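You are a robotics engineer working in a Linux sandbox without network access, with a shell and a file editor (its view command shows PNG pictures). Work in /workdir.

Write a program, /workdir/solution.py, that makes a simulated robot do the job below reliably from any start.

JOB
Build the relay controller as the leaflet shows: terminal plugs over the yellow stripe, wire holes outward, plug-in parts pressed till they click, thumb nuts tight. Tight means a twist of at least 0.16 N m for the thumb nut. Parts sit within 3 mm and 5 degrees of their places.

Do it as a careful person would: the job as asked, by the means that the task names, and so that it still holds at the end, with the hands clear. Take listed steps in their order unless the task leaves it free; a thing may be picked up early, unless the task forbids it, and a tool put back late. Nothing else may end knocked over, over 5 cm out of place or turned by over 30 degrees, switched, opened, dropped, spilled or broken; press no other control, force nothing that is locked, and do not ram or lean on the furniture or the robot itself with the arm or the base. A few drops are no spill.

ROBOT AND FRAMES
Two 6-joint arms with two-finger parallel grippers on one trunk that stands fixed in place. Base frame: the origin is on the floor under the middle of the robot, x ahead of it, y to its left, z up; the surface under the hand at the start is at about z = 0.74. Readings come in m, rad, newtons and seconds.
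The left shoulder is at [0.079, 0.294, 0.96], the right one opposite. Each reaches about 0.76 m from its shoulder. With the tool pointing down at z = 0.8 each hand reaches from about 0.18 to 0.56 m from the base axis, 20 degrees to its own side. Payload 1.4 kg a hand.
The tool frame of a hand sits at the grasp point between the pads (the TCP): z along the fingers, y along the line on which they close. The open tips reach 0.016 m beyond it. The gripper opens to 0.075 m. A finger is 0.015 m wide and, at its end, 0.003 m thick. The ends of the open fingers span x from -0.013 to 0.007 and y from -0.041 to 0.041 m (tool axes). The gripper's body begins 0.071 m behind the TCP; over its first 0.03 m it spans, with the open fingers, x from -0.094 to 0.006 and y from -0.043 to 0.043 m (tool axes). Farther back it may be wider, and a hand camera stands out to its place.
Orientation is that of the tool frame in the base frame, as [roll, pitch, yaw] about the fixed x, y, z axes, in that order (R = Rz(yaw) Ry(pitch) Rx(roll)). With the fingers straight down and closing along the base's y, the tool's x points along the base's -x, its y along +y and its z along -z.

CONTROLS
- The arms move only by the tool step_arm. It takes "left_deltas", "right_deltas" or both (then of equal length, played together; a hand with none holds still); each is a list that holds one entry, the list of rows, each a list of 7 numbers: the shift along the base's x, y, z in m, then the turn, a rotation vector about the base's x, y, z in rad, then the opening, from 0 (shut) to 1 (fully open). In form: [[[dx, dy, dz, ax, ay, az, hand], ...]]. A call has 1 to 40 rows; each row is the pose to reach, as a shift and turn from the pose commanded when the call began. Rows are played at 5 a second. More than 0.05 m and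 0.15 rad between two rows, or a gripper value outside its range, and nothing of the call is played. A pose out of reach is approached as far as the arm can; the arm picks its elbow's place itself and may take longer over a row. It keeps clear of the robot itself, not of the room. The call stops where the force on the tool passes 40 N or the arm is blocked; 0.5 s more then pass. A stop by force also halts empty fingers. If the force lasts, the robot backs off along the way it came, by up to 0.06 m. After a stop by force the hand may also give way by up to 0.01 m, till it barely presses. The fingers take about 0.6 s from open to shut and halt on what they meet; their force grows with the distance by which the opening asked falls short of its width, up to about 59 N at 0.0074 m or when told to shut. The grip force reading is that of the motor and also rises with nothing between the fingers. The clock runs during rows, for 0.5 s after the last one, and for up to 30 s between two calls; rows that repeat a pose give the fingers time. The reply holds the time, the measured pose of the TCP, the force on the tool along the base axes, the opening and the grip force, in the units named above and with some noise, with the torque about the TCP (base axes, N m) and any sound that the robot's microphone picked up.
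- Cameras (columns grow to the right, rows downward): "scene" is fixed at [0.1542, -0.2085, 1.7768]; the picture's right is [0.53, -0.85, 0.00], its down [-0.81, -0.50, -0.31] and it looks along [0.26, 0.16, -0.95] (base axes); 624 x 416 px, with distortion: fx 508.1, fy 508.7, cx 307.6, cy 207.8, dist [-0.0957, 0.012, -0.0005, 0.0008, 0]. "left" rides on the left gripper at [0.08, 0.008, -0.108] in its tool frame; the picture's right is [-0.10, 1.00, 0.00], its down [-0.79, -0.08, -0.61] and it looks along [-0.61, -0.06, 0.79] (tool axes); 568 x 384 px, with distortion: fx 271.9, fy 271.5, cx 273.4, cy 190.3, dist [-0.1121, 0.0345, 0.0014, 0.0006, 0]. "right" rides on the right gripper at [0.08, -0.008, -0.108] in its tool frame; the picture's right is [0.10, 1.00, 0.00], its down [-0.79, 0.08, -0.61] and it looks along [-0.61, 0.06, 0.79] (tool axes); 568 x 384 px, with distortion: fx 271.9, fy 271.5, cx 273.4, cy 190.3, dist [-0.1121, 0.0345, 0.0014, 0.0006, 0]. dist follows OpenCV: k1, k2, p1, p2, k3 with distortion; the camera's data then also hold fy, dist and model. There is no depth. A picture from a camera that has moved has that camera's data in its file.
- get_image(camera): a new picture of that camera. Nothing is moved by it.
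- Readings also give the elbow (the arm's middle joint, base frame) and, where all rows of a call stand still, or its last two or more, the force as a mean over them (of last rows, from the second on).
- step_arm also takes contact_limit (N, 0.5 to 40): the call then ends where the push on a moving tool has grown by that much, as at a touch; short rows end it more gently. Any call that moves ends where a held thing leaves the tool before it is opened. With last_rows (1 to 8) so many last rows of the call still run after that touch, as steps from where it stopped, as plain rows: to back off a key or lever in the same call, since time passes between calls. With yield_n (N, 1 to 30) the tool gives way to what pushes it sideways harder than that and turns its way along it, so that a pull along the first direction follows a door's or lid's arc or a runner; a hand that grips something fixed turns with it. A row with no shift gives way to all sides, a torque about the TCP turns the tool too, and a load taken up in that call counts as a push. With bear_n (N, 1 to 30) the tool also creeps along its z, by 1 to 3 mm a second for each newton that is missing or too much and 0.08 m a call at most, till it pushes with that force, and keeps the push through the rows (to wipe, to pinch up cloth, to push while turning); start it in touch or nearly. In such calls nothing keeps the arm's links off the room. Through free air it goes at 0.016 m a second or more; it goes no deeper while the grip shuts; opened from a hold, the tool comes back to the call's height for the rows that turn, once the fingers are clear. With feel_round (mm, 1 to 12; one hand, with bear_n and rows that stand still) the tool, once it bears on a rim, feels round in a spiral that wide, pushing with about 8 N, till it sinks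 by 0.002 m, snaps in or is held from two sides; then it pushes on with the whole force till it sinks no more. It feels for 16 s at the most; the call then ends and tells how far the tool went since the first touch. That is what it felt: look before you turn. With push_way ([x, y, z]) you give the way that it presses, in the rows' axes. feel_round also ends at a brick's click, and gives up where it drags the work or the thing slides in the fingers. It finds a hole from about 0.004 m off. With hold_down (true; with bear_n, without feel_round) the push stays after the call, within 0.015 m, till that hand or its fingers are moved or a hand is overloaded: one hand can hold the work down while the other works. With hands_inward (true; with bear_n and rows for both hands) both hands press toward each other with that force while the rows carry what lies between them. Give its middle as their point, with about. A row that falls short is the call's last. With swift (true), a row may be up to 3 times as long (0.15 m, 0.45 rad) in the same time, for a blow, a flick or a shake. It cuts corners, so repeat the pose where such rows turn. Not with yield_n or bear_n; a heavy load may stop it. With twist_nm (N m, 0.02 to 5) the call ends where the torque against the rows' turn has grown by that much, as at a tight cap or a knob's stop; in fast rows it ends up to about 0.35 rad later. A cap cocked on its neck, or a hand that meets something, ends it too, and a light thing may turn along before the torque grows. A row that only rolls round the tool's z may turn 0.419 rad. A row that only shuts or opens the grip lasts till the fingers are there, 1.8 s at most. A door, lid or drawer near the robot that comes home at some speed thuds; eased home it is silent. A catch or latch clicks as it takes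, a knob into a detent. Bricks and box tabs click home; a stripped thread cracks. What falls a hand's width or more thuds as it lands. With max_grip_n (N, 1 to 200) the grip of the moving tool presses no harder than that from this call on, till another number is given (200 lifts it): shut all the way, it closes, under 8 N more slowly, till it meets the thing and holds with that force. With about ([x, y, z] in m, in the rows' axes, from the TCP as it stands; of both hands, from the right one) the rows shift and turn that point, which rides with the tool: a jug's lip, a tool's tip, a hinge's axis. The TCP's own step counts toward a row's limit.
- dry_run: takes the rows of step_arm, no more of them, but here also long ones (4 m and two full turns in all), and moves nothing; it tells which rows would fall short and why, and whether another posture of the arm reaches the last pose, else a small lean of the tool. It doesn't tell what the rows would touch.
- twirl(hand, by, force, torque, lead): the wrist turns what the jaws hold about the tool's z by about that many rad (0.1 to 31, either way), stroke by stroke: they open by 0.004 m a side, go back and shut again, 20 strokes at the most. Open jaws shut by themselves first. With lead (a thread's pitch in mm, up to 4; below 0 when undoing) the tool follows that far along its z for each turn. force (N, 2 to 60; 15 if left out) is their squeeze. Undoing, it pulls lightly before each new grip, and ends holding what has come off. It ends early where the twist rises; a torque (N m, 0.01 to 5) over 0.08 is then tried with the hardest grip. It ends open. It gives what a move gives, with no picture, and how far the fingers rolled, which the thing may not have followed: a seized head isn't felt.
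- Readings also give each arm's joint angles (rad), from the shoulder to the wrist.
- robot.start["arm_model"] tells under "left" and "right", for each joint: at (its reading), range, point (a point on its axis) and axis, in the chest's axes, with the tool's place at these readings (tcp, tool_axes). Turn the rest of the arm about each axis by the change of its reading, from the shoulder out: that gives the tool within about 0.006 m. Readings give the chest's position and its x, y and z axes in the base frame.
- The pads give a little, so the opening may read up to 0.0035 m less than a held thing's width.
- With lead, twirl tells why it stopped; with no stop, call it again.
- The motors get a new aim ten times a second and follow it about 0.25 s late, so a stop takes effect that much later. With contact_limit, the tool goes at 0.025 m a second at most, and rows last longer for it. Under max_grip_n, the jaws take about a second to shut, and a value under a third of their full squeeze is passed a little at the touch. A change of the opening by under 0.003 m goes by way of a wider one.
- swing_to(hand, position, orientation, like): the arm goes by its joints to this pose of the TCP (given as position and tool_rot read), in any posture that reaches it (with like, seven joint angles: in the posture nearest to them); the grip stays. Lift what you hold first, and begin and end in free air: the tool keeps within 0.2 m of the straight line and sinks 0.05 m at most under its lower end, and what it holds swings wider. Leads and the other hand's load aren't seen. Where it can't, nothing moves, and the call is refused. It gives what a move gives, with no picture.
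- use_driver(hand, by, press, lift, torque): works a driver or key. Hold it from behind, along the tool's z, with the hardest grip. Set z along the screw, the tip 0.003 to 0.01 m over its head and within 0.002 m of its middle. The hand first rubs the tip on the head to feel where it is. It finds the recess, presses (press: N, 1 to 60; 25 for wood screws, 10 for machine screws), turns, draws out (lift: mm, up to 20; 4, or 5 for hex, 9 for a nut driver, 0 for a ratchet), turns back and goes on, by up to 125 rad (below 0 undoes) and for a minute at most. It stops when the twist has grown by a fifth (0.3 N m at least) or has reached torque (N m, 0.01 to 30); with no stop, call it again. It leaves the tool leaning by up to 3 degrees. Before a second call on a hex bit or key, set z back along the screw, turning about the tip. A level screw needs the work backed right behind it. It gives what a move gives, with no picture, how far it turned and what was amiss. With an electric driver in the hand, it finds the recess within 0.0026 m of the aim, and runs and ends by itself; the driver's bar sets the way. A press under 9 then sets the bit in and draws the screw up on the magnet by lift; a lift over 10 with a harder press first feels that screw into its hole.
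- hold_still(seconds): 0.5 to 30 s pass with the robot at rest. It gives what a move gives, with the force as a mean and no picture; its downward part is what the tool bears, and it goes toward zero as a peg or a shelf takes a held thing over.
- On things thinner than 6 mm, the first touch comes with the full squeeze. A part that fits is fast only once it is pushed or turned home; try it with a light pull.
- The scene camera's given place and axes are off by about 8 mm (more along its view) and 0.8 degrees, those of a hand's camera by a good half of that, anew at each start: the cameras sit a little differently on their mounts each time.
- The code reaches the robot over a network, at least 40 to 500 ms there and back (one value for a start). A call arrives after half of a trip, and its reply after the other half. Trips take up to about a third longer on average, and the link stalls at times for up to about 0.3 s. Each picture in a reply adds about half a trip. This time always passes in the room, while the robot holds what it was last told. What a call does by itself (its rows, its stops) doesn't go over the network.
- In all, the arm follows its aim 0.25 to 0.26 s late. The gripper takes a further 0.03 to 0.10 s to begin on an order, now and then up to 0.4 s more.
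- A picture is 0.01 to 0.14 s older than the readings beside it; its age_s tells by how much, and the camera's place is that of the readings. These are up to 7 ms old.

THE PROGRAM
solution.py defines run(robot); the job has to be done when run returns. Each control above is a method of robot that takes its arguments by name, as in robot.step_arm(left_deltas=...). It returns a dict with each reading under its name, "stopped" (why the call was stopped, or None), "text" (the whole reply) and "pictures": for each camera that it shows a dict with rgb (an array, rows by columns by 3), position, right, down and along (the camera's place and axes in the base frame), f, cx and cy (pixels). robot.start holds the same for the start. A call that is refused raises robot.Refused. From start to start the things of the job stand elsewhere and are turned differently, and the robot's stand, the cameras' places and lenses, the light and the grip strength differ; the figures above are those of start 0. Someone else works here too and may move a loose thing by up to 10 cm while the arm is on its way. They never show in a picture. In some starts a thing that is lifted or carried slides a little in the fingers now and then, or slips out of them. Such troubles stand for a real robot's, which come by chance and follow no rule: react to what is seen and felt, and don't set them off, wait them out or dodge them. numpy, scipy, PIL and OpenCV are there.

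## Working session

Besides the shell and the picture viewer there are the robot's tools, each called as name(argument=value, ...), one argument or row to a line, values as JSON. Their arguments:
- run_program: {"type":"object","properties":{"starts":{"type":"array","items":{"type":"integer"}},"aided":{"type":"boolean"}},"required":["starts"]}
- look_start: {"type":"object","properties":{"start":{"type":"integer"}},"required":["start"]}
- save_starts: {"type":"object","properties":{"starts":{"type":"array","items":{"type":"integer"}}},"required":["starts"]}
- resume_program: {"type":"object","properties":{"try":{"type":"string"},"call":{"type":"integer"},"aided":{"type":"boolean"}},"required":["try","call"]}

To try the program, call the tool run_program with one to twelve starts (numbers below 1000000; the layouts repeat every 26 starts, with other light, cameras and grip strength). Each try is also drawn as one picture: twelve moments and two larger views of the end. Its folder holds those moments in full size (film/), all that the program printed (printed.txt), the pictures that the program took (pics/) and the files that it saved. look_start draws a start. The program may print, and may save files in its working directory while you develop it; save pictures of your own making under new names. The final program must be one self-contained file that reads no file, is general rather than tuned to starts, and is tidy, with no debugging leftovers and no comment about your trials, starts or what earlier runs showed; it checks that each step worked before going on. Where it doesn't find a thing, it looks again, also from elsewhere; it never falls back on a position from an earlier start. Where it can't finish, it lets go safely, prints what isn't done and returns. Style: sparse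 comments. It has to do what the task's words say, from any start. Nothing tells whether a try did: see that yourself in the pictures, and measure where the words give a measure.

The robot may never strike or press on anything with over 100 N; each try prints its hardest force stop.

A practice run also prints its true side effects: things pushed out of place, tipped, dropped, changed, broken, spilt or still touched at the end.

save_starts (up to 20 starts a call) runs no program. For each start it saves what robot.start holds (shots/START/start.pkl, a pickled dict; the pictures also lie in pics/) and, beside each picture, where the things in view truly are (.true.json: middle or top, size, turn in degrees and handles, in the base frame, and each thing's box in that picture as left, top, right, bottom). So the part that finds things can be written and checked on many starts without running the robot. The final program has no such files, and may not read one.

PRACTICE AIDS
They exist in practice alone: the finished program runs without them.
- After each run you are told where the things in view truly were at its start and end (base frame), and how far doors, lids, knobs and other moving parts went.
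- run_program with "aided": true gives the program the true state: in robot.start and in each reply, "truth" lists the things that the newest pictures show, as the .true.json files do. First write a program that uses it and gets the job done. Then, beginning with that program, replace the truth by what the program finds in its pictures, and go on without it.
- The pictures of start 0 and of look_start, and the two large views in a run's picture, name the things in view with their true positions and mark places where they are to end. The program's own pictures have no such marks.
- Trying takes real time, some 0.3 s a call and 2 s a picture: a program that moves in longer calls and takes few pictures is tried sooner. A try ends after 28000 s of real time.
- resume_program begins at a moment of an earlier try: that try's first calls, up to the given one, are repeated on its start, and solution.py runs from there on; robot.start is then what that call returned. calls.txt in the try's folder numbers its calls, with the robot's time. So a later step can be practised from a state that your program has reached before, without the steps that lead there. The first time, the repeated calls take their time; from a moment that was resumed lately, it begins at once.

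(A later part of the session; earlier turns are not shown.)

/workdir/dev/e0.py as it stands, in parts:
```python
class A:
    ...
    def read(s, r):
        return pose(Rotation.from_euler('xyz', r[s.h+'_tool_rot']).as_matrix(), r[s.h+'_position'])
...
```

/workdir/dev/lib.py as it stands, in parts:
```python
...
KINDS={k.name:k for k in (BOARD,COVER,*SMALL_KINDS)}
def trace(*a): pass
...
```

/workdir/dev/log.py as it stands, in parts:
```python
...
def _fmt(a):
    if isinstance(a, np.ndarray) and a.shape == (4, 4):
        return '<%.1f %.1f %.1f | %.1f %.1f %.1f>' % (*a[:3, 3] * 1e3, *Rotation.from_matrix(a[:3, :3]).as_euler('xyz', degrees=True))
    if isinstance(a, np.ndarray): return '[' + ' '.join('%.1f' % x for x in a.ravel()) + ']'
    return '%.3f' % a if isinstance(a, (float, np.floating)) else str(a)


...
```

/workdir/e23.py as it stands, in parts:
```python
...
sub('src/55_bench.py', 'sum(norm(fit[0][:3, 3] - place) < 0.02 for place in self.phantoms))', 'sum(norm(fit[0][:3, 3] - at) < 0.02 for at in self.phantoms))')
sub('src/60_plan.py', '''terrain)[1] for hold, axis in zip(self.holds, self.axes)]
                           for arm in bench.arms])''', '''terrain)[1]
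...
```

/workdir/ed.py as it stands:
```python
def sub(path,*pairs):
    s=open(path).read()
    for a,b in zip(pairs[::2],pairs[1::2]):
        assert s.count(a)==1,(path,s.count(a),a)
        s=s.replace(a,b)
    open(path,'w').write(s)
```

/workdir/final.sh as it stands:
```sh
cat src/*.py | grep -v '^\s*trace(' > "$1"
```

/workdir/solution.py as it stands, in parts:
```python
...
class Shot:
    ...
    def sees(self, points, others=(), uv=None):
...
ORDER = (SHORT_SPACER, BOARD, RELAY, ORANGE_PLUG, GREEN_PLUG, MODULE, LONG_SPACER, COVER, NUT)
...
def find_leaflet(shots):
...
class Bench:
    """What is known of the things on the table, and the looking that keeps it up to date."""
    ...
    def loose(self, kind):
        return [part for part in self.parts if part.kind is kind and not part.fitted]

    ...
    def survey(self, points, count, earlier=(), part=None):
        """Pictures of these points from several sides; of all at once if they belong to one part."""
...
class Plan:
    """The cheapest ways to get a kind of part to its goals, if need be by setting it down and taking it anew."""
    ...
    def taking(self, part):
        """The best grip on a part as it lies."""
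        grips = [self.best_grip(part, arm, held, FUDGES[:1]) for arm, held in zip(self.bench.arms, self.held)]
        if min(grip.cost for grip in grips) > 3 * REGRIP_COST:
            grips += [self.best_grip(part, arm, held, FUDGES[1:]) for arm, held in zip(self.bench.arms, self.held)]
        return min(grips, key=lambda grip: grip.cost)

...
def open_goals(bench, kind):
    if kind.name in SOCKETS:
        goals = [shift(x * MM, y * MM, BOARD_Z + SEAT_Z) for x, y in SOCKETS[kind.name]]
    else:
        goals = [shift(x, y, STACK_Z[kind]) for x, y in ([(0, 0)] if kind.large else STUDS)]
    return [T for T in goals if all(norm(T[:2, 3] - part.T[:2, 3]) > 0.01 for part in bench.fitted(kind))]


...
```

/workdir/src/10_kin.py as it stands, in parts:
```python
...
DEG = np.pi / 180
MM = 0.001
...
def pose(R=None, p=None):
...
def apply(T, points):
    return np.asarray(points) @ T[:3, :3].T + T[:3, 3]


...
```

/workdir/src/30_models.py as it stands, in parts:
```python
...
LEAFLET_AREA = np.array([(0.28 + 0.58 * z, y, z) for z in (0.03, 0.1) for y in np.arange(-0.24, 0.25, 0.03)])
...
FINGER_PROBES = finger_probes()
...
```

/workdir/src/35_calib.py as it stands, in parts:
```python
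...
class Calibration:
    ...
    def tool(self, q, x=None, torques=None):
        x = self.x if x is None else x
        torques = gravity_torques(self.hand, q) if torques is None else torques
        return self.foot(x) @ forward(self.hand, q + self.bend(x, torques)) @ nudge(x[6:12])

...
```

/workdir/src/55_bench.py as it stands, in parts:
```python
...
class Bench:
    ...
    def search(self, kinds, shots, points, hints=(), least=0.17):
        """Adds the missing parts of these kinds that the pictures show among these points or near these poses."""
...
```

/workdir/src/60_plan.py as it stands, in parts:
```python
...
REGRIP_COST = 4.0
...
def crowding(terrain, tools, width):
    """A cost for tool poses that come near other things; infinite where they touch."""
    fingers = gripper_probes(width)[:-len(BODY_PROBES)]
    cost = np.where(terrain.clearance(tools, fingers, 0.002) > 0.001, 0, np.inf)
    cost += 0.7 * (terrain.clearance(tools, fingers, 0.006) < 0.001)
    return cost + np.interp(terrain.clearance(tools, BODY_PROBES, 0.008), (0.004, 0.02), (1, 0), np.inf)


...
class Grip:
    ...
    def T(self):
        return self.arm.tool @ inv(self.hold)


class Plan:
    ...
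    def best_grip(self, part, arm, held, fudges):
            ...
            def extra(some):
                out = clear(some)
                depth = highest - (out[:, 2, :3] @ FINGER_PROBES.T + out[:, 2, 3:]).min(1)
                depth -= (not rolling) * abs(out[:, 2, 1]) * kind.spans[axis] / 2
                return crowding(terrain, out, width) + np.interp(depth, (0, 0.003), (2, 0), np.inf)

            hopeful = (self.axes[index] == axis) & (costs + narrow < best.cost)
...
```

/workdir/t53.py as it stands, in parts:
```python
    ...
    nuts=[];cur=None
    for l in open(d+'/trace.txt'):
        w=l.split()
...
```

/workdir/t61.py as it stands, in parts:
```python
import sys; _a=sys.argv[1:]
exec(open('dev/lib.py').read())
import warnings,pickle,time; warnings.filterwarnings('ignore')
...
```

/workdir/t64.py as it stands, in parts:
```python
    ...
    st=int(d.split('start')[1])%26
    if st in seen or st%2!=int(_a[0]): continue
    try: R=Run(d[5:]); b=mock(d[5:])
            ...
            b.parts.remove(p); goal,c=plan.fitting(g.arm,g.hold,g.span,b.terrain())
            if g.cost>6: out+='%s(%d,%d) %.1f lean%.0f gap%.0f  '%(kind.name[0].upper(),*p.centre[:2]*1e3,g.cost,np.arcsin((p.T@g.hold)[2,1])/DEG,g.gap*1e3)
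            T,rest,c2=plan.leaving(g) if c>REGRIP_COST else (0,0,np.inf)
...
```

```bash
cd /workdir && cat > t65.py <<'EOF'
exec(open('dev/lib.py').read())
import re
def P(s):
    v=[float(x) for x in s.replace('|',' ').split()]; return pose(Rotation.from_euler('xyz',v[3:],degrees=True).as_matrix(),np.array(v[:3])*MM)
for d in sorted(glob.glob('runs/01[5-9]*')+glob.glob('runs/02[01]*')):
    try: L=open(d+'/trace.txt').read().split('\n')
    except: continue
    for i,l in enumerate(L):
        m=re.search(r'==== (.*) (left|right) ([\d.]+) ([\d.]+) <(.*)> <(.*)>',l)
        if not m: continue
        kind=KINDS[m[1]]; T,tool=P(m[5]),P(m[6]); lean=np.arcsin(tool[2,1])/DEG
        if kind.large: continue
        top=apply(T,kind.paint.points)[:,2].max(); rolling=kind.round and abs(T[2,2])<.7; axis=abs(T[:3,:3].T@tool[:3,1]).argmax()
        hi=apply(T,kind.shape.centre)[2]-.001 if rolling and axis<2 else top-.0035
        dep=hi-apply(tool,FINGER_PROBES)[:,2].min()-(not rolling)*abs(tool[2,1])*kind.spans[axis]/2
        nxt=next((j for j in range(i+1,len(L)) if '====' in L[j]),len(L)); seg=L[i+1:nxt]
        res=[x[16:60] for x in seg if 'gripped' in x or 'MISHAP' in x][:3]
        if abs(lean)>6 or dep<0.002: print(d[5:],m[1],m[3],'<%s>'%m[5],'lean %.0f depth %.1f'%(lean,dep*1e3),res)
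EOF
python3 t65.py; grep -n "==== thumb" runs/015_start25/trace.txt
```

```text
015_start1 thumb nut 8.025 <219.1 -26.1 -8.0 | 0.0 -0.0 -164.8> lean 0 depth 0.5 ['gripped 21.300 23.600']
015_start13 processor module 5.812 <210.9 -141.6 -1.9 | -8.4 15.6 -29.9> lean -8 depth 10.0 ['gripped 25.100 25.800']
015_start24 thumb nut 2.714 <-108.1 -36.8 -8.0 | -0.0 -0.0 148.4> lean 0 depth 0.5 ['gripped 22.200 23.600']
015_start25 relay 5.493 <294.2 259.5 -8.0 | 0.0 0.0 141.2> lean 8 depth 13.2 ['gripped 19.200 20.100']
015_start25 orange plug 8.950 <235.8 27.4 -8.0 | -0.0 0.0 167.8> lean -8 depth 8.1 ['gripped 23.100 23.800']
015_start25 thumb nut 20.648 <207.7 -22.5 -2.4 | 0.0 -47.2 172.1> lean 23 depth -7.4 [' gripped 0.000 23.600', " MISHAP the thumb nut isn't in the fingers"]
015_start3 relay 4.918 <218.4 -104.4 -4.1 | 9.7 -13.6 141.4> lean 14 depth 12.9 ["MISHAP the right arm can't get down to the r"]
015_start4 long spacer 12.230 <242.5 -94.0 -1.6 | -0.0 -90.0 -0.0> lean -16 depth -0.3 ['gripped 0.000 12.800', "MISHAP the long spacer isn't in the fingers"]
015_start4 long spacer 11.194 <243.7 -92.2 -1.6 | 0.0 -90.0 11.6> lean 15 depth -1.9 ['gripped 0.000 12.800', "MISHAP the long spacer isn't in the fingers"]
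015_start4 long spacer 13.560 <244.3 -89.4 -1.6 | 0.0 -90.0 5.6> lean -16 depth -1.3 ['gripped 0.000 12.800', "MISHAP the long spacer isn't in the fingers"]
015_start4 long spacer 13.191 <245.3 -88.9 -1.6 | 0.0 -90.0 15.6> lean 15 depth -1.9 ['gripped 8.400 12.800']
015_start4 thumb nut 8.236 <211.3 27.8 -6.3 | 0.0 -16.7 177.3> lean -12 depth 4.8 [' gripped 22.800 23.600']
015_start5 thumb nut 5.828 <113.2 -392.4 -2.4 | 0.0 -48.3 99.8> lean 11 depth 2.3 ['gripped 22.700 23.600']
015_start7 thumb nut 1.017 <215.2 -108.4 -6.6 | 0.0 -14.6 -156.2> lean -10 depth 4.3 ['gripped 21.700 23.600']
015_start7 thumb nut 20.665 <-124.7 -58.7 1.4 | -0.0 -80.0 -123.5> lean -9 depth -1.6 ['gripped 0.000 23.600', "MISHAP the thumb nut isn't in the fingers"]
015_start7 thumb nut 3.179 <-134.4 -57.5 -8.0 | -0.0 -0.0 -33.8> lean -0 depth 1.5 ['gripped 21.300 23.600']
015_start7 thumb nut 23.086 <207.9 172.7 3.8 | -0.0 -90.0 143.7> lean 19 depth -7.6 ['gripped 0.000 23.600', "MISHAP the thumb nut isn't in the fingers"]
015_start7 thumb nut 23.997 <212.2 175.0 3.8 | 0.0 -90.0 143.5> lean -16 depth -5.6 ['gripped 0.000 23.600', "MISHAP the thumb nut isn't in the fingers"]
019_start130 relay 5.031 <329.6 235.1 -8.0 | 0.0 0.0 172.4> lean -8 depth 13.3 ['gripped 19.100 20.100']
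019_start132 thumb nut 3.426 <-107.8 81.0 -8.0 | 0.0 -0.0 -54.6> lean -0 depth 0.5 ['gripped 22.900 23.600']
019_start133 thumb nut 7.211 <213.0 79.2 -6.4 | 0.0 -14.9 179.0> lean -7 depth 5.7 ['gripped 22.900 23.600']
019_start136 processor module 1.191 <119.5 391.9 -0.6 | -17.0 -12.5 -36.1> lean -17 depth 9.0 ['gripped 25.100 25.800']
019_start137 short spacer 13.271 <11.1 134.9 6.4 | -165.4 -90.0 0.0> lean -15 depth -1.2 ["MISHAP the fingers don't get round the short"]
019_start137 thumb nut 1.234 <215.7 -108.5 -6.7 | 0.0 -14.4 -156.2> lean -10 depth 4.0 ['gripped 21.300 23.600']
019_start137 thumb nut 27.684 <-125.5 -61.4 -0.9 | 0.0 -83.9 -128.5> lean 6 depth -1.1 ['gripped 0.000 14.000', "MISHAP the thumb nut isn't in the fingers"]
019_start137 thumb nut 3.966 <-120.1 -53.2 -8.0 | 0.0 -0.0 173.5> lean 0 depth 1.5 ["MISHAP the fingers don't get round the thumb"]
019_start137 thumb nut 24.519 <208.1 172.6 3.8 | 143.8 -90.0 0.0> lean -16 depth -5.6 [' gripped 0.000 23.600', " MISHAP the thumb nut isn't in the fingers"]
019_start137 thumb nut 11.022 <209.3 180.4 -3.8 | 0.0 -41.8 -176.9> lean -19 depth 3.6 [' gripped 21.100 23.600']
019_start142 long spacer 22.523 <-146.0 -161.9 -7.3 | -0.0 -89.9 89.9> lean -0 depth 1.7 ['gripped 0.000 38.010', "MISHAP the long spacer isn't in the fingers"]
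019_start142 long spacer 23.464 <-146.5 27.1 -7.8 | -0.0 -89.1 -90.7> lean 1 depth 1.2 ['gripped 0.000 38.010', "MISHAP the long spacer isn't in the fingers", "MISHAP the fingers can't get at the long spa"]
019_start142 long spacer 33.740 <-57.8 61.4 8.2 | 0.0 -86.4 86.4> lean 12 depth -5.0 ['gripped 0.000 38.010', "MISHAP the long spacer isn't in the fingers", "MISHAP the fingers can't get at the long spa"]
019_start142 long spacer 26.601 <-59.3 -9.7 14.1 | -0.0 -89.4 89.3> lean 6 depth -3.5 [' gripped 0.700 38.010', " MISHAP the long spacer isn't in the fingers", " MISHAP the fingers can't get at the long sp"]
019_start142 long spacer 22.263 <-145.9 -12.4 -8.1 | -0.0 -87.5 -90.3> lean 2 depth 1.0 [' gripped 0.000 38.010', " MISHAP the long spacer isn't in the fingers", ' MISHAP the left arm was held up: None']
019_start143 processor module 6.053 <210.0 -143.0 0.2 | -7.7 15.2 -29.4> lean -7 depth 10.5 ['gripped 25.100 25.800']
019_start146 relay 8.569 <193.8 25.5 0.0 | -0.0 -0.0 -69.9> lean 6 depth 13.5 ['gripped 19.200 20.100']
019_start146 green plug 6.798 <198.9 65.5 0.0 | 0.0 0.0 75.4> lean -8 depth 8.7 ['gripped 13.600 14.800']
019_start147 short spacer 15.598 <195.8 -390.9 -1.6 | 91.8 -90.0 0.0> lean -6 depth 2.0 ['gripped 11.000 12.800']
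019_start147 short spacer 8.507 <111.9 -100.7 6.4 | 83.1 -90.0 0.0> lean 17 depth -2.6 ['gripped 0.000 12.800', "MISHAP the short spacer isn't in the fingers"]
019_start147 processor module 3.419 <-109.9 -17.9 -3.5 | 1.0 -13.9 -3.4> lean 14 depth 4.5 ["MISHAP the trunk is in the left arm's way"]
020_start157 orange plug 13.269 <215.0 174.7 -0.6 | 57.4 90.0 88.2> lean -9 depth 3.6 ['gripped 23.800 23.800']
020_start157 thumb nut 8.304 <219.1 -26.6 -8.0 | 0.0 -0.0 -133.7> lean 0 depth 0.5 ['gripped 21.000 23.600']
020_start160 long spacer 12.547 <242.6 -94.2 -1.6 | -0.0 -90.0 -0.1> lean -16 depth -0.3 ['gripped 0.000 12.800', "MISHAP the long spacer isn't in the fingers"]
020_start160 long spacer 11.175 <244.0 -92.7 -1.6 | -0.0 -90.0 11.5> lean 15 depth -1.9 ['gripped 8.100 12.800', "MISHAP the long spacer isn't in the fingers"]
020_start160 thumb nut 9.028 <211.6 29.3 -6.3 | 0.0 -16.4 177.7> lean -12 depth 4.8 [' gripped 22.800 23.600']
020_start161 thumb nut 6.020 <112.9 -392.7 -2.5 | 0.0 -47.7 99.3> lean 11 depth 2.3 ['gripped 22.700 23.600']
020_start164 short spacer 5.574 <160.9 205.8 27.3 | -0.0 -84.2 14.0> lean 15 depth 7.6 ["MISHAP the short spacer isn't where it was"]
020_start164 short spacer 22.498 <149.7 204.1 28.1 | 0.0 -84.0 176.3> lean 6 depth 10.1 ['gripped 0.000 12.010', "MISHAP the short spacer isn't in the fingers"]
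020_start164 long spacer 11.983 <-133.0 -189.5 -1.6 | -0.0 -90.0 179.0> lean 16 depth -2.2 ['gripped 0.000 12.800', "MISHAP the long spacer isn't in the fingers"]
020_start164 long spacer 13.841 <-133.5 -199.6 -1.6 | -0.0 -90.0 179.4> lean 16 depth -2.2 ['gripped 11.500 12.800']
020_start167 short spacer 5.201 <217.8 -128.5 -8.0 | -0.0 -0.0 19.5> lean 0 depth 1.5 ['gripped 11.800 12.800']
020_start170 long spacer 11.650 <206.4 -245.7 -1.6 | 0.0 -90.0 163.9> lean -16 depth -1.3 ['gripped 0.000 12.800', "MISHAP the long spacer isn't in the fingers"]
020_start171 orange plug 9.956 <350.5 276.5 -8.0 | -0.0 0.0 113.3> lean -15 depth 7.9 ['gripped 14.100 14.800']
020_start171 processor module 6.680 <218.1 214.8 -3.0 | 10.8 -6.8 124.2> lean -11 depth 9.0 ['gripped 24.900 25.800']
020_start178 short spacer 4.981 <215.0 -38.3 -8.0 | -0.0 -0.0 177.5> lean 0 depth 1.8 ['gripped 11.300 12.800']
021_start185 thumb nut 7.219 <213.1 78.9 -6.2 | 0.0 -15.6 -178.6> lean -8 depth 6.1 ['gripped 22.400 23.600']
021_start188 processor module 1.287 <118.9 392.4 -0.6 | -17.8 -12.6 -36.2> lean -17 depth 8.9 ['gripped 25.100 25.800']
021_start189 short spacer 11.360 <231.2 -61.2 -1.6 | 7.5 -90.0 0.0> lean 10 depth -0.1 ['gripped 0.000 12.800', "MISHAP the short spacer isn't in the fingers"]
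021_start189 thumb nut 1.275 <215.5 -108.5 -6.9 | 0.0 -14.8 -158.7> lean -10 depth 3.9 ['gripped 21.300 23.600']
021_start189 thumb nut 27.594 <-124.0 -57.7 3.8 | -133.1 -90.0 0.0> lean -15 depth -1.0 ['gripped 0.300 23.600', "MISHAP the thumb nut isn't in the fingers"]
021_start189 thumb nut 5.400 <-107.8 -67.2 -8.0 | 0.0 -0.0 -95.3> lean -0 depth 0.5 ['gripped 9.500 23.600', "MISHAP the thumb nut isn't in the fingers"]
021_start189 thumb nut 23.647 <208.2 173.3 3.8 | 0.0 -90.0 142.4> lean 19 depth -7.6 [' gripped 0.100 23.600', " MISHAP the thumb nut isn't in the fingers"]
021_start191 thumb nut 9.753 <-17.6 -250.2 11.8 | 180.0 -90.0 151.8> lean -15 depth 2.9 [' gripped 22.400 23.600']
021_start197 orange plug 9.008 <353.6 277.8 -8.0 | -0.0 0.0 113.4> lean -7 depth 0.6 ['gripped 13.800 14.800']
021_start197 processor module 7.023 <218.2 214.8 -3.5 | 11.5 -7.6 124.3> lean -11 depth 9.4 ['gripped 25.200 25.800']
021_start198 relay 8.439 <193.9 25.0 0.0 | -0.0 0.0 -70.0> lean 6 depth 13.5 ['gripped 19.300 20.100']
021_start198 green plug 6.521 <199.0 65.0 0.0 | -0.0 -0.0 75.9> lean -8 depth 8.7 ['gripped 14.000 14.800']
021_start199 short spacer 10.235 <195.7 -402.7 -1.6 | -90.5 -90.0 0.0> lean -17 depth -3.9 ['gripped 0.000 12.800', "MISHAP the short spacer isn't in the fingers"]
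380: 746  913.7 799 ==== thumb nut left 0.175 0.011 <39.0 264.9 0.0 | 0.0 -0.0 -143.1> <39.0 264.9 18.5 | 180.0 -0.0 -98.1>
430: 823 1061.4 879 ==== thumb nut right 0.412 0.011 <115.1 -76.9 0.0 | 0.0 -0.0 -79.6> <114.7 -76.2 18.5 | -180.0 5.0 115.4>
480: 902 1217.5 961 ==== thumb nut right 1.310 0.011 <-106.1 95.2 -8.0 | 0.0 -0.0 159.1> <-106.1 95.2 10.5 | -180.0 0.0 -5.9>
533: 989 1380.3 1050 ==== thumb nut right 20.648 0.011 <207.7 -22.5 -2.4 | 0.0 -47.2 172.1> <211.0 -26.0 23.9 | 156.2 17.4 159.5>
544:1032 1437.1 1094 ==== thumb nut right 8.124 0.011 <227.8 5.8 -8.0 | 0.0 -0.0 123.4> <223.9 1.4 11.1 | 180.0 40.0 -131.6>
557:1054 1464.6 1116 ==== thumb nut left 0.220 0.011 <-23.6 249.2 0.0 | 0.0 -0.0 -84.9> <-23.6 249.2 18.5 | -180.0 -0.0 -114.9>
```

```bash
cd /workdir && python3 - <<'EOF'
from ed import sub
sub('src/60_plan.py','''                depth = highest - (out[:, 2, :3] @ FINGER_PROBES.T + out[:, 2, 3:]).min(1)
                depth -= (not rolling) * abs(out[:, 2, 1]) * kind.spans[axis] / 2
                return crowding(terrain, out, width) + np.interp(depth, (0, 0.003), (2, 0), np.inf)
''','''                reach, depth = (highest - out[:, 2, 3] - (out[:, 2, :3] @ p.T).min(1) for p in (fingers, FINGER_PROBES))
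                depth -= (not rolling) * abs(out[:, 2, 1]) * kind.spans[axis] / 2
                # With only one finger low enough, a grip may still tip the part into a better pose.
                shallow = np.where(reach < 0, np.inf, np.interp(depth, (0, 0.003), (2, 0), 2 * REGRIP_COST))
                return crowding(terrain, out, width) + shallow
''')
EOF
sed -i "s#out+='%s(%d,%d) %.1f lean%.0f gap%.0f  '%(kind.name\[0\].upper(),\*p.centre\[:2\]\*1e3,g.cost,np.arcsin((p.T@g.hold)\[2,1\])/DEG,g.gap\*1e3)#out+='%s(%d,%d) %.1f lean%.0f gap%.0f  '%(kind.name[0].upper(),*p.centre[:2]*1e3,g.cost,np.arcsin((p.T@g.hold)[2,1])/DEG,g.gap*1e3)+(len(_a)>1)*('ax%d '%g.axis+fmt(p.T)+fmt(p.T@g.hold)+chr(10))#; s#if st in seen or st%2!=int(_a\[0\]): continue#if st in seen or (st%2!=int(_a[0]) if len(_a)<2 else str(st) not in _a[1].split(',')): continue#" t64.py
(python3 t64.py 0 4,7,8,10 > v/o1.txt 2>&1 &) ; time python3 t64.py 1 14,15,17,20,25 > v/o2.txt; cat v/o1.txt v/o2.txt
```

```text
 7 189 20 <286.9 -81.3 -8.0 | 0.0 -60.0 2.6> 0.60: S(225,-61) 12.0 lean0 gap11  ax1 <231.0 -61.1 -1.6 | 7.3 -90.0 0.0><216.9 -64.5 10.1 | 179.9 39.0 -157.2>
R(57,419) 9.9 lean-0 gap11  ax0 <53.0 405.4 2.0 | -90.0 -0.0 -17.2><59.2 425.4 11.0 | -180.0 -0.0 -107.2>
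R(-22,248) 6.0 lean-0 gap7  ax0 <-29.5 235.0 10.1 | -90.0 0.0 -30.0><-16.1 258.2 20.2 | -180.0 -40.0 -120.0>
T(213,168) 25.6 lean0 gap11  ax2 <207.8 172.4 3.8 | 180.0 -90.0 -35.7><210.9 164.6 18.5 | 180.0 30.0 -125.7>
T(-22,-248) 8.5 lean-0 gap11  ax1 <-17.1 -243.1 11.8 | 45.0 -90.0 0.0><-27.9 -253.9 20.2 | 180.0 -40.0 45.0>

 4 160 20 <295.8 -44.5 -8.0 | -0.0 -60.0 12.1> 0.64: S(275,-310) 6.7 lean-0 gap11  ax1 <275.8 -310.9 -8.0 | -0.0 -0.0 -20.6><270.6 -310.4 10.3 | -180.0 35.0 174.4>
L(223,-93) 13.6 lean-1 gap11  ax1 <243.0 -93.9 -1.6 | -0.0 -90.0 0.0><212.0 -95.3 9.9 | -179.2 43.1 -165.5>
T(269,246) 6.4 lean-0 gap11  ax1 <269.8 247.0 -8.0 | 0.0 -0.0 -171.3><264.6 247.5 10.3 | -180.0 35.0 173.7>
T(213,27) 8.4 lean-11 gap11  ax1 <211.3 27.9 -6.7 | 0.0 -16.0 179.2><210.9 32.8 15.5 | -165.7 37.7 144.1>

 8 164 19 <298.4 11.4 -8.0 | 0.0 -60.0 2.2> 0.57: S(157,202) 22.4 lean3 gap11  ax2 <151.5 201.0 25.4 | 0.0 -87.4 -160.8><156.0 205.0 34.3 | 177.3 15.0 108.5>
S(81,280) 6.0 lean0 gap11  ax1 <83.6 274.2 6.4 | -75.0 -90.0 0.0><79.4 289.6 17.0 | 180.0 50.0 105.0>
R(230,148) 15.1 lean-0 gap11  ax1 <230.3 148.3 22.0 | 180.0 0.0 2.4><224.5 148.0 10.0 | -180.0 40.0 -177.6>
O(116,407) 10.2 lean-0 gap11  ax1 <124.6 413.8 -0.6 | -158.0 -90.0 -161.2><106.9 398.6 17.6 | -180.0 45.0 -139.2>
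G(54,365) 13.5 lean0 gap11  ax0 <55.0 366.0 20.8 | 180.0 0.0 -131.6><50.2 370.2 17.6 | 180.0 45.0 138.4>
P(217,252) 6.6 lean-8 gap11  ax1 <215.2 251.8 -2.4 | 7.9 -14.5 157.9><216.5 254.7 21.0 | -171.5 25.1 163.5>
L(-113,-189) 21.6 lean0 gap11  ax1 <-132.9 -189.4 -1.6 | -0.0 -90.0 178.6><-109.5 -190.0 9.6 | 180.0 -10.0 -1.4>

10 166 20 <292.3 54.9 -8.0 | -0.0 -60.0 6.1> 0.63: S(321,-258) 10.4 lean8 gap11  ax1 <321.1 -258.2 -8.0 | 0.0 -0.0 -37.6><315.2 -257.4 12.5 | 170.0 40.0 157.4>
R(230,66) 13.5 lean0 gap11  ax0 <217.6 74.5 2.0 | -90.0 0.0 -121.9><230.6 66.5 10.0 | 180.0 40.0 148.1>
R(-22,248) 7.3 lean-0 gap11  ax0 <-22.0 263.0 10.1 | -90.0 0.0 180.0><-22.0 236.2 17.3 | 180.0 -40.0 90.0>

15 197 20 <278.3 24.1 -8.0 | 0.0 -60.0 -2.0> 0.59: R(233,329) 13.9 lean-3 gap7  ax0 <234.0 330.6 12.8 | 174.9 -2.6 -54.0><228.2 325.6 11.1 | -176.6 39.9 -141.9>
R(-22,248) 6.2 lean-0 gap11  ax0 <-14.5 261.0 10.1 | 90.0 0.0 -30.0><-27.6 238.3 17.4 | 180.0 -35.0 60.0>
O(351,278) 18.0 lean-9 gap11  ax0 <350.7 279.6 14.2 | 179.3 9.0 106.9><343.3 275.3 22.5 | -167.3 44.9 -154.0>
O(-22,247) 6.8 lean0 gap11  ax0 <-13.0 253.2 11.9 | -90.0 0.0 120.0><-33.7 241.3 17.7 | -180.0 50.0 -150.0>
P(222,215) 7.4 lean-6 gap11  ax0 <220.3 215.0 -9.6 | 15.1 -5.9 123.2><221.9 213.2 13.9 | -173.4 -24.8 30.5>

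17 199 20 <279.3 -22.0 -8.0 | -0.0 -60.0 -8.5> 0.65: S(195,-397) 12.0 lean0 gap11  ax1 <195.6 -403.1 -1.6 | 0.0 -90.0 -88.6><195.3 -390.6 11.1 | 180.0 40.0 91.4>
R(75,424) 14.9 lean-0 gap7  ax0 <75.5 424.6 22.0 | 180.0 0.0 96.8><69.2 423.9 9.6 | -180.0 45.0 -173.2>

20 202 20 <294.5 7.4 -8.0 | 0.0 -60.0 -4.5> 0.62: S(213,-313) 10.3 lean0 gap11  ax1 <219.0 -314.7 -3.4 | 0.0 -78.7 -7.6><207.0 -313.1 11.1 | 180.0 38.7 172.4>
O(252,339) 6.4 lean0 gap11  ax1 <252.1 339.3 -8.0 | -0.0 0.0 -168.8><247.7 338.4 16.8 | 180.0 30.0 -168.8>
T(227,146) 6.4 lean0 gap11  ax1 <227.9 146.2 -8.0 | 0.0 -0.0 141.5><223.8 148.0 10.5 | 180.0 30.0 156.5>

14 170 20 <300.1 26.6 -8.0 | -0.0 -60.0 -11.4> 0.62: O(231,200) 10.6 lean-0 gap7  ax2 <221.0 198.7 3.9 | 90.0 -0.0 100.9><231.1 201.4 12.9 | -180.0 -5.0 -79.1>
O(-22,248) 6.1 lean-0 gap11  ax0 <-22.0 258.4 11.9 | 90.0 0.0 0.0><-22.0 235.6 18.8 | 180.0 -40.0 90.0>
L(224,-250) 10.2 lean-0 gap11  ax1 <243.3 -254.9 -1.6 | 0.0 -90.0 -15.0><213.0 -246.8 9.6 | 180.0 45.0 165.0>

25 t25 20 <282.5 -106.7 -8.0 | 0.0 -60.0 4.9> 0.56: S(134,-398) 14.0 lean0 gap11  ax1 <134.5 -404.1 -1.6 | -0.0 -90.0 -91.4><134.9 -391.6 11.1 | 180.0 40.0 88.6>
R(299,265) 6.1 lean-0 gap11  ax1 <299.1 265.1 -11.7 | 0.2 -1.2 142.4><294.5 268.8 15.8 | -179.7 43.8 142.6>
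O(235,27) 8.8 lean-0 gap11  ax1 <235.6 27.1 -8.0 | 0.0 0.0 167.3><232.2 27.9 17.8 | -180.0 40.0 167.3>
T(213,-22) 33.7 lean25 gap3  ax1 <208.7 -21.5 -3.7 | 0.0 -50.0 170.7><212.1 -24.9 21.2 | 153.8 13.7 146.0>
T(-22,-248) 8.2 lean0 gap11  ax1 <-15.9 -251.5 11.8 | -30.0 -90.0 0.0><-29.7 -243.6 18.2 | 180.0 45.0 150.0>

real	0m53.974s
user	0m52.859s
sys	0m0.789s
```

```bash
cd /workdir && for d in runs/022* runs/023*; do n=${d##*start}; echo -n "$n($((n%26))):$(wc -l < $d/calls.txt)/$(grep -c swing_to $d/calls.txt) "; done; echo; cat > dev/x_leaf.py <<'EOF'


def build(bench):
    shots = bench.survey(LEAFLET_AREA, 4)
    print([int(s.sees(LEAFLET_AREA).sum()) for s in shots], _fmt(bench.leaflets[0][1]), *map(_fmt, find_leaflet(shots)))
    for kind in ORDER:
        plan = Plan(bench, kind, open_goals(bench, kind))
        print(kind.name, [round(float(plan.taking(p).cost), 1) for p in bench.loose(kind)], end='; ')


_place = Bench.place_leaflet


def _place2(self, shots):
    more = self.survey(LEAFLET_AREA, 4)
    print([int(s.sees(LEAFLET_AREA).sum()) for s in more], *map(_fmt, find_leaflet(more)))
    _place(self, shots)


Bench.place_leaflet = _place2
EOF
cat src/*.py dev/log.py dev/x_leaf.py > solution.py
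```

```text
1009(21):1012/10 1010(22):1071/17 1011(23):1013/11 1012(24):975/12 1013(25):1063/13 1014(0):1104/12 1015(1):1048/11 1016(2):1026/15 1017(3):1044/14 1018(4):1036/9 1019(5):1003/11 1020(6):976/10 1021(7):1241/23 1022(8):1143/11 1023(9):1053/12 1024(10):1023/11 1025(11):1604/75 1026(12):961/6 1027(13):771/25 1028(14):1151/12 1029(15):1037/9 1030(16):956/7 1031(17):1262/12 1032(18):941/10 
```

run_program(
  starts=[1025,1027],
)

```text
start 1025: the program ran to its end; ended at 130 s after 94 calls; force stops 0; side effects: none; picture: runs/025_start1025/film.png
truly, at the start (base frame, m): short spacer middle [0.442, 0.101, 0.754], turned 0.0 degrees; long spacer middle [0.452, -0.144, 0.767], turned 113.0 degrees; short spacer middle [0.565, 0.11, 0.746], turned -130.0 degrees; long spacer middle [0.496, -0.231, 0.767], turned -90.0 degrees; short spacer middle [0.565, -0.084, 0.746], turned -58.0 degrees; long spacer middle [0.521, -0.077, 0.767], turned -114.0 degrees; short spacer middle [0.344, -0.097, 0.754], turned -137.0 degrees; long spacer middle [0.479, -0.106, 0.767], turned 123.0 degrees; main board middle [0.301, 0.369, 0.767], turned 109.0 degrees; clear cover middle [0.318, -0.261, 0.766], turned 83.0 degrees; plug-in relay middle [0.624, 0.289, 0.755], turned -178.0 degrees; plug-in relay middle [0.423, 0.4, 0.763], turned 1.0 degrees; plug-in relay middle [0.462, 0.264, 0.763], turned 44.0 degrees; green terminal plug middle [0.456, 0.316, 0.758], turned -10.0 degrees; orange terminal plug middle [0.328, 0.222, 0.758], turned -8.0 degrees; processor module middle [0.479, 0.171, 0.757], turned -34.0 degrees
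truly, at the end (base frame, m): short spacer middle [0.442, 0.101, 0.754], turned 0.0 degrees; long spacer middle [0.452, -0.144, 0.767], turned 113.0 degrees; short spacer middle [0.565, 0.11, 0.746], turned -130.0 degrees; long spacer middle [0.496, -0.231, 0.767], turned -90.0 degrees; short spacer middle [0.565, -0.084, 0.746], turned -58.0 degrees; long spacer middle [0.521, -0.077, 0.767], turned -114.0 degrees; short spacer middle [0.344, -0.097, 0.754], turned -137.0 degrees; long spacer middle [0.479, -0.106, 0.767], turned 123.0 degrees; main board middle [0.301, 0.369, 0.767], turned 109.0 degrees; clear cover middle [0.318, -0.261, 0.766], turned 83.0 degrees; plug-in relay middle [0.624, 0.289, 0.755], turned -178.0 degrees; plug-in relay middle [0.423, 0.4, 0.763], turned 1.0 degrees; plug-in relay middle [0.462, 0.264, 0.763], turned 44.0 degrees; green terminal plug middle [0.456, 0.316, 0.758], turned -10.0 degrees; orange terminal plug middle [0.328, 0.222, 0.758], turned -8.0 degrees; processor module middle [0.479, 0.171, 0.757], turned -34.0 degrees
[13, 29, 26, 26] <255.2 -82.1 -8.0 | -0.0 -60.0 -0.0> 0.601
[26, 28, 31, 12] <255.3 -82.2 -8.0 | -0.0 -60.0 -0.1> <255.3 -82.2 -8.0 | -0.0 -60.0 -0.0> 0.633
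short spacer [0.3, 0.2, 4.0, 2.3]; board [0.3]; relay [0.2, 2.0, 0.2]; orange plug [0.2]; green plug [0.2]; processor module [0.6]; long spacer [0.2, 0.2, 0.2, 0.6]; cover [0.5]; thumb nut [6.1, 0.2, 1.1, 0.5]; Not done: 4 x short spacer, 1 x board, 3 x relay, 1 x orange plug, 1 x green plug, 1 x processor module, 4 x long spacer, 1 x cover, 4 x thumb nut (last trouble: None)
wall 143 calls 125 cpu 19

start 1027: the program ran to its end; ended at 126 s after 94 calls; force stops 0; side effects: none; picture: runs/025_start1027/film.png
truly, at the start (base frame, m): short spacer middle [0.575, 0.002, 0.746], turned 176.0 degrees; long spacer middle [0.442, -0.087, 0.767], turned -71.0 degrees; short spacer middle [0.401, -0.412, 0.754], turned -6.0 degrees; long spacer middle [0.541, -0.102, 0.767], turned 0.0 degrees; short spacer middle [0.48, -0.406, 0.754], turned 169.0 degrees; long spacer middle [0.564, -0.041, 0.759], turned -140.0 degrees; short spacer middle [0.589, -0.298, 0.746], turned 96.0 degrees; long spacer middle [0.501, -0.254, 0.767], turned -140.0 degrees; main board middle [0.308, 0.148, 0.769], turned 0.0 degrees; clear cover middle [0.316, -0.32, 0.767], turned 174.0 degrees; plug-in relay middle [0.491, 0.186, 0.763], turned -21.0 degrees; plug-in relay middle [0.571, 0.249, 0.755], turned 85.0 degrees; plug-in relay middle [0.512, 0.25, 0.763], turned 22.0 degrees; green terminal plug middle [0.469, 0.324, 0.758], turned 1.0 degrees; orange terminal plug middle [0.569, 0.098, 0.75], turned -25.0 degrees; processor module middle [0.56, -0.197, 0.755], turned -118.0 degrees
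truly, at the end (base frame, m): short spacer middle [0.575, 0.002, 0.746], turned 176.0 degrees; long spacer middle [0.442, -0.087, 0.767], turned -71.0 degrees; short spacer middle [0.401, -0.412, 0.754], turned -6.0 degrees; long spacer middle [0.541, -0.102, 0.767], turned 0.0 degrees; short spacer middle [0.48, -0.406, 0.754], turned 169.0 degrees; long spacer middle [0.564, -0.041, 0.759], turned -140.0 degrees; short spacer middle [0.589, -0.298, 0.746], turned 96.0 degrees; long spacer middle [0.501, -0.254, 0.767], turned -140.0 degrees; main board middle [0.308, 0.148, 0.769], turned 0.0 degrees; clear cover middle [0.316, -0.32, 0.767], turned 174.0 degrees; plug-in relay middle [0.491, 0.186, 0.763], turned -21.0 degrees; plug-in relay middle [0.571, 0.249, 0.755], turned 85.0 degrees; plug-in relay middle [0.512, 0.25, 0.763], turned 22.0 degrees; green terminal plug middle [0.469, 0.324, 0.758], turned 1.0 degrees; orange terminal plug middle [0.569, 0.098, 0.75], turned -25.0 degrees; processor module middle [0.56, -0.197, 0.755], turned -118.0 degrees
[23, 25, 33, 26] <256.6 30.6 -8.0 | -0.0 -60.0 2.0> 0.527
[26, 33, 23, 24] <256.5 31.9 -8.0 | -0.0 -60.0 2.1> <256.4 31.6 -8.0 | -0.0 -60.0 2.1> 0.598
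short spacer [0.2, 0.2, 0.7, 6.1]; board [0.7]; relay [1.0, 0.5, 0.5]; orange plug [1.8]; green plug [0.2]; processor module [3.7]; long spacer [0.2, 1.9, 0.6, 0.2]; cover [0.2]; thumb nut [0.2, 0.4, 0.5, 0.9]; Not done: 4 x short spacer, 1 x board, 3 x relay, 1 x orange plug, 1 x green plug, 1 x processor module, 4 x long spacer, 1 x cover, 4 x thumb nut (last trouble: None)
wall 139 calls 120 cpu 19
```

```bash
cd /workdir && sh final.sh solution.py && python3 unused.py solution.py; awk 'length>120' solution.py | head; grep -c trace solution.py; grep -n "trace(" solution.py; cp solution.py bak/final_026.py; cp -r src bak/src_026; diff bak/final_022.py solution.py
```

```text
unused top run
unused arg edges eye
undefined []
lines 2283 longest 120
1
971:        blur = shot.focal[0] * np.sqrt(np.trace(doubt[:3, :3]) / 0.2 ** 2 + np.trace(doubt[3:, 3:]))
292c292
<         return self.entry(eye, rays, grow, self.thick).min(1) < 1 - (0.0007 + 2 * grow) / norm(rays)
---
>         return self.entry(eye, rays, grow, self.thick).min(1, initial=np.inf) < 1 - (0.0007 + 2 * grow) / norm(rays)
639c639
< LEAFLET = Shape([box((7, 307), 210, (-8, 0), "pale")], 100)
---
> LEAFLET = Shape([box((6, 306), 210, (-8, 0), "pale")], 100)
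640a641
> LEAFLET_AREA = np.array([(0.28 + 0.58 * z, y, z) for z in (0.03, 0.1) for y in np.arange(-0.24, 0.25, 0.03)])
643c644
<     box((20, 80), (-46, -30), level(0), "pale"), box((20, 80), (-172, -156), level(0), "pale"),
---
>     *(box((20, 80), around(y, 8), level(0), "pale") for y in (-164, -38, 38, 164)),
644a646,649
> LEAFLET_EDGES = Shape([
>     box((5.6, 306), 210.5, level(0), "pale", weight=0.3), box((22, 80), (-142.5, -58), level(0), "green"),
>     *(rod(x, y, 5.5, level(0), "red") for x in (26.6, 75.5) for y in (-137.1, -63.3)),
>     *(rod(x, y, 4.8, level(0), "red") for x, y in ((88.1, 121.8), (64.4, 139.8), (70.7, 62.1), (47.3, 80.4)))], 4)
1356a1362
>     """The leaflet's pose and the share of its edges that the pictures show there."""
1360c1366
<     shots = nearest_shots(shots, np.array([0.32, 0.0, 0.04]), (), 5)
---
>     shots = sorted(shots, key=lambda shot: -shot.sees(LEAFLET_AREA).sum())[:7]
1362c1368,1370
<     return climb(LEAFLET_PRINT, shots, poses[scores.argmax()], np.zeros(3), np.array([0.005, 0.008, 0, 0, 0, 0.03]))
---
>     doubt = spread((0.02, 0.02, 1e-6), (1e-5, 1e-5, 0.1))
>     return max((fit_pose(shots, LEAFLET_EDGES, T, (16, 12, 8, 5, 3, 2), doubt) for T in poses[np.argsort(-scores)[:4]]),
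>                key=lambda fit: fit[1])
1553,1555c1561,1568
<     def take_stock(self):
<         shots = self.survey(TABLE_AREA, 16)
<         self.leaflets = [(LEAFLET, find_leaflet(shots))]
---
>     def place_leaflet(self, shots):
>         """Narrows the room that is left to the leaflet down to where it is seen to stand."""
>         for count in (0, 4, 4):
>             shots = shots + self.survey(LEAFLET_AREA, count)
>             T, share = find_leaflet(shots)
>             if share > 0.35:
>                 self.leaflets = [(LEAFLET, T)]
>                 break
1557a1571,1574
> 
>     def take_stock(self):
>         shots = self.survey(TABLE_AREA, 16)
>         self.place_leaflet(shots)
1787,1788c1804,1808
<                 depth = highest - (out[:, 2, :3] @ fingers.T + out[:, 2, 3:]).min(1)
<                 return crowding(terrain, out, width) + np.interp(depth, (0, 0.003), (2, 0), np.inf)
---
>                 reach, depth = (highest - out[:, 2, 3] - (out[:, 2, :3] @ p.T).min(1) for p in (fingers, FINGER_PROBES))
>                 depth -= (not rolling) * abs(out[:, 2, 1]) * kind.spans[axis] / 2
>                 # With only one finger low enough, a grip may still tip the part into a better pose.
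>                 shallow = np.where(reach < 0, np.inf, np.interp(depth, (0, 0.003), (2, 0), 2 * REGRIP_COST))
>                 return crowding(terrain, out, width) + shallow
```

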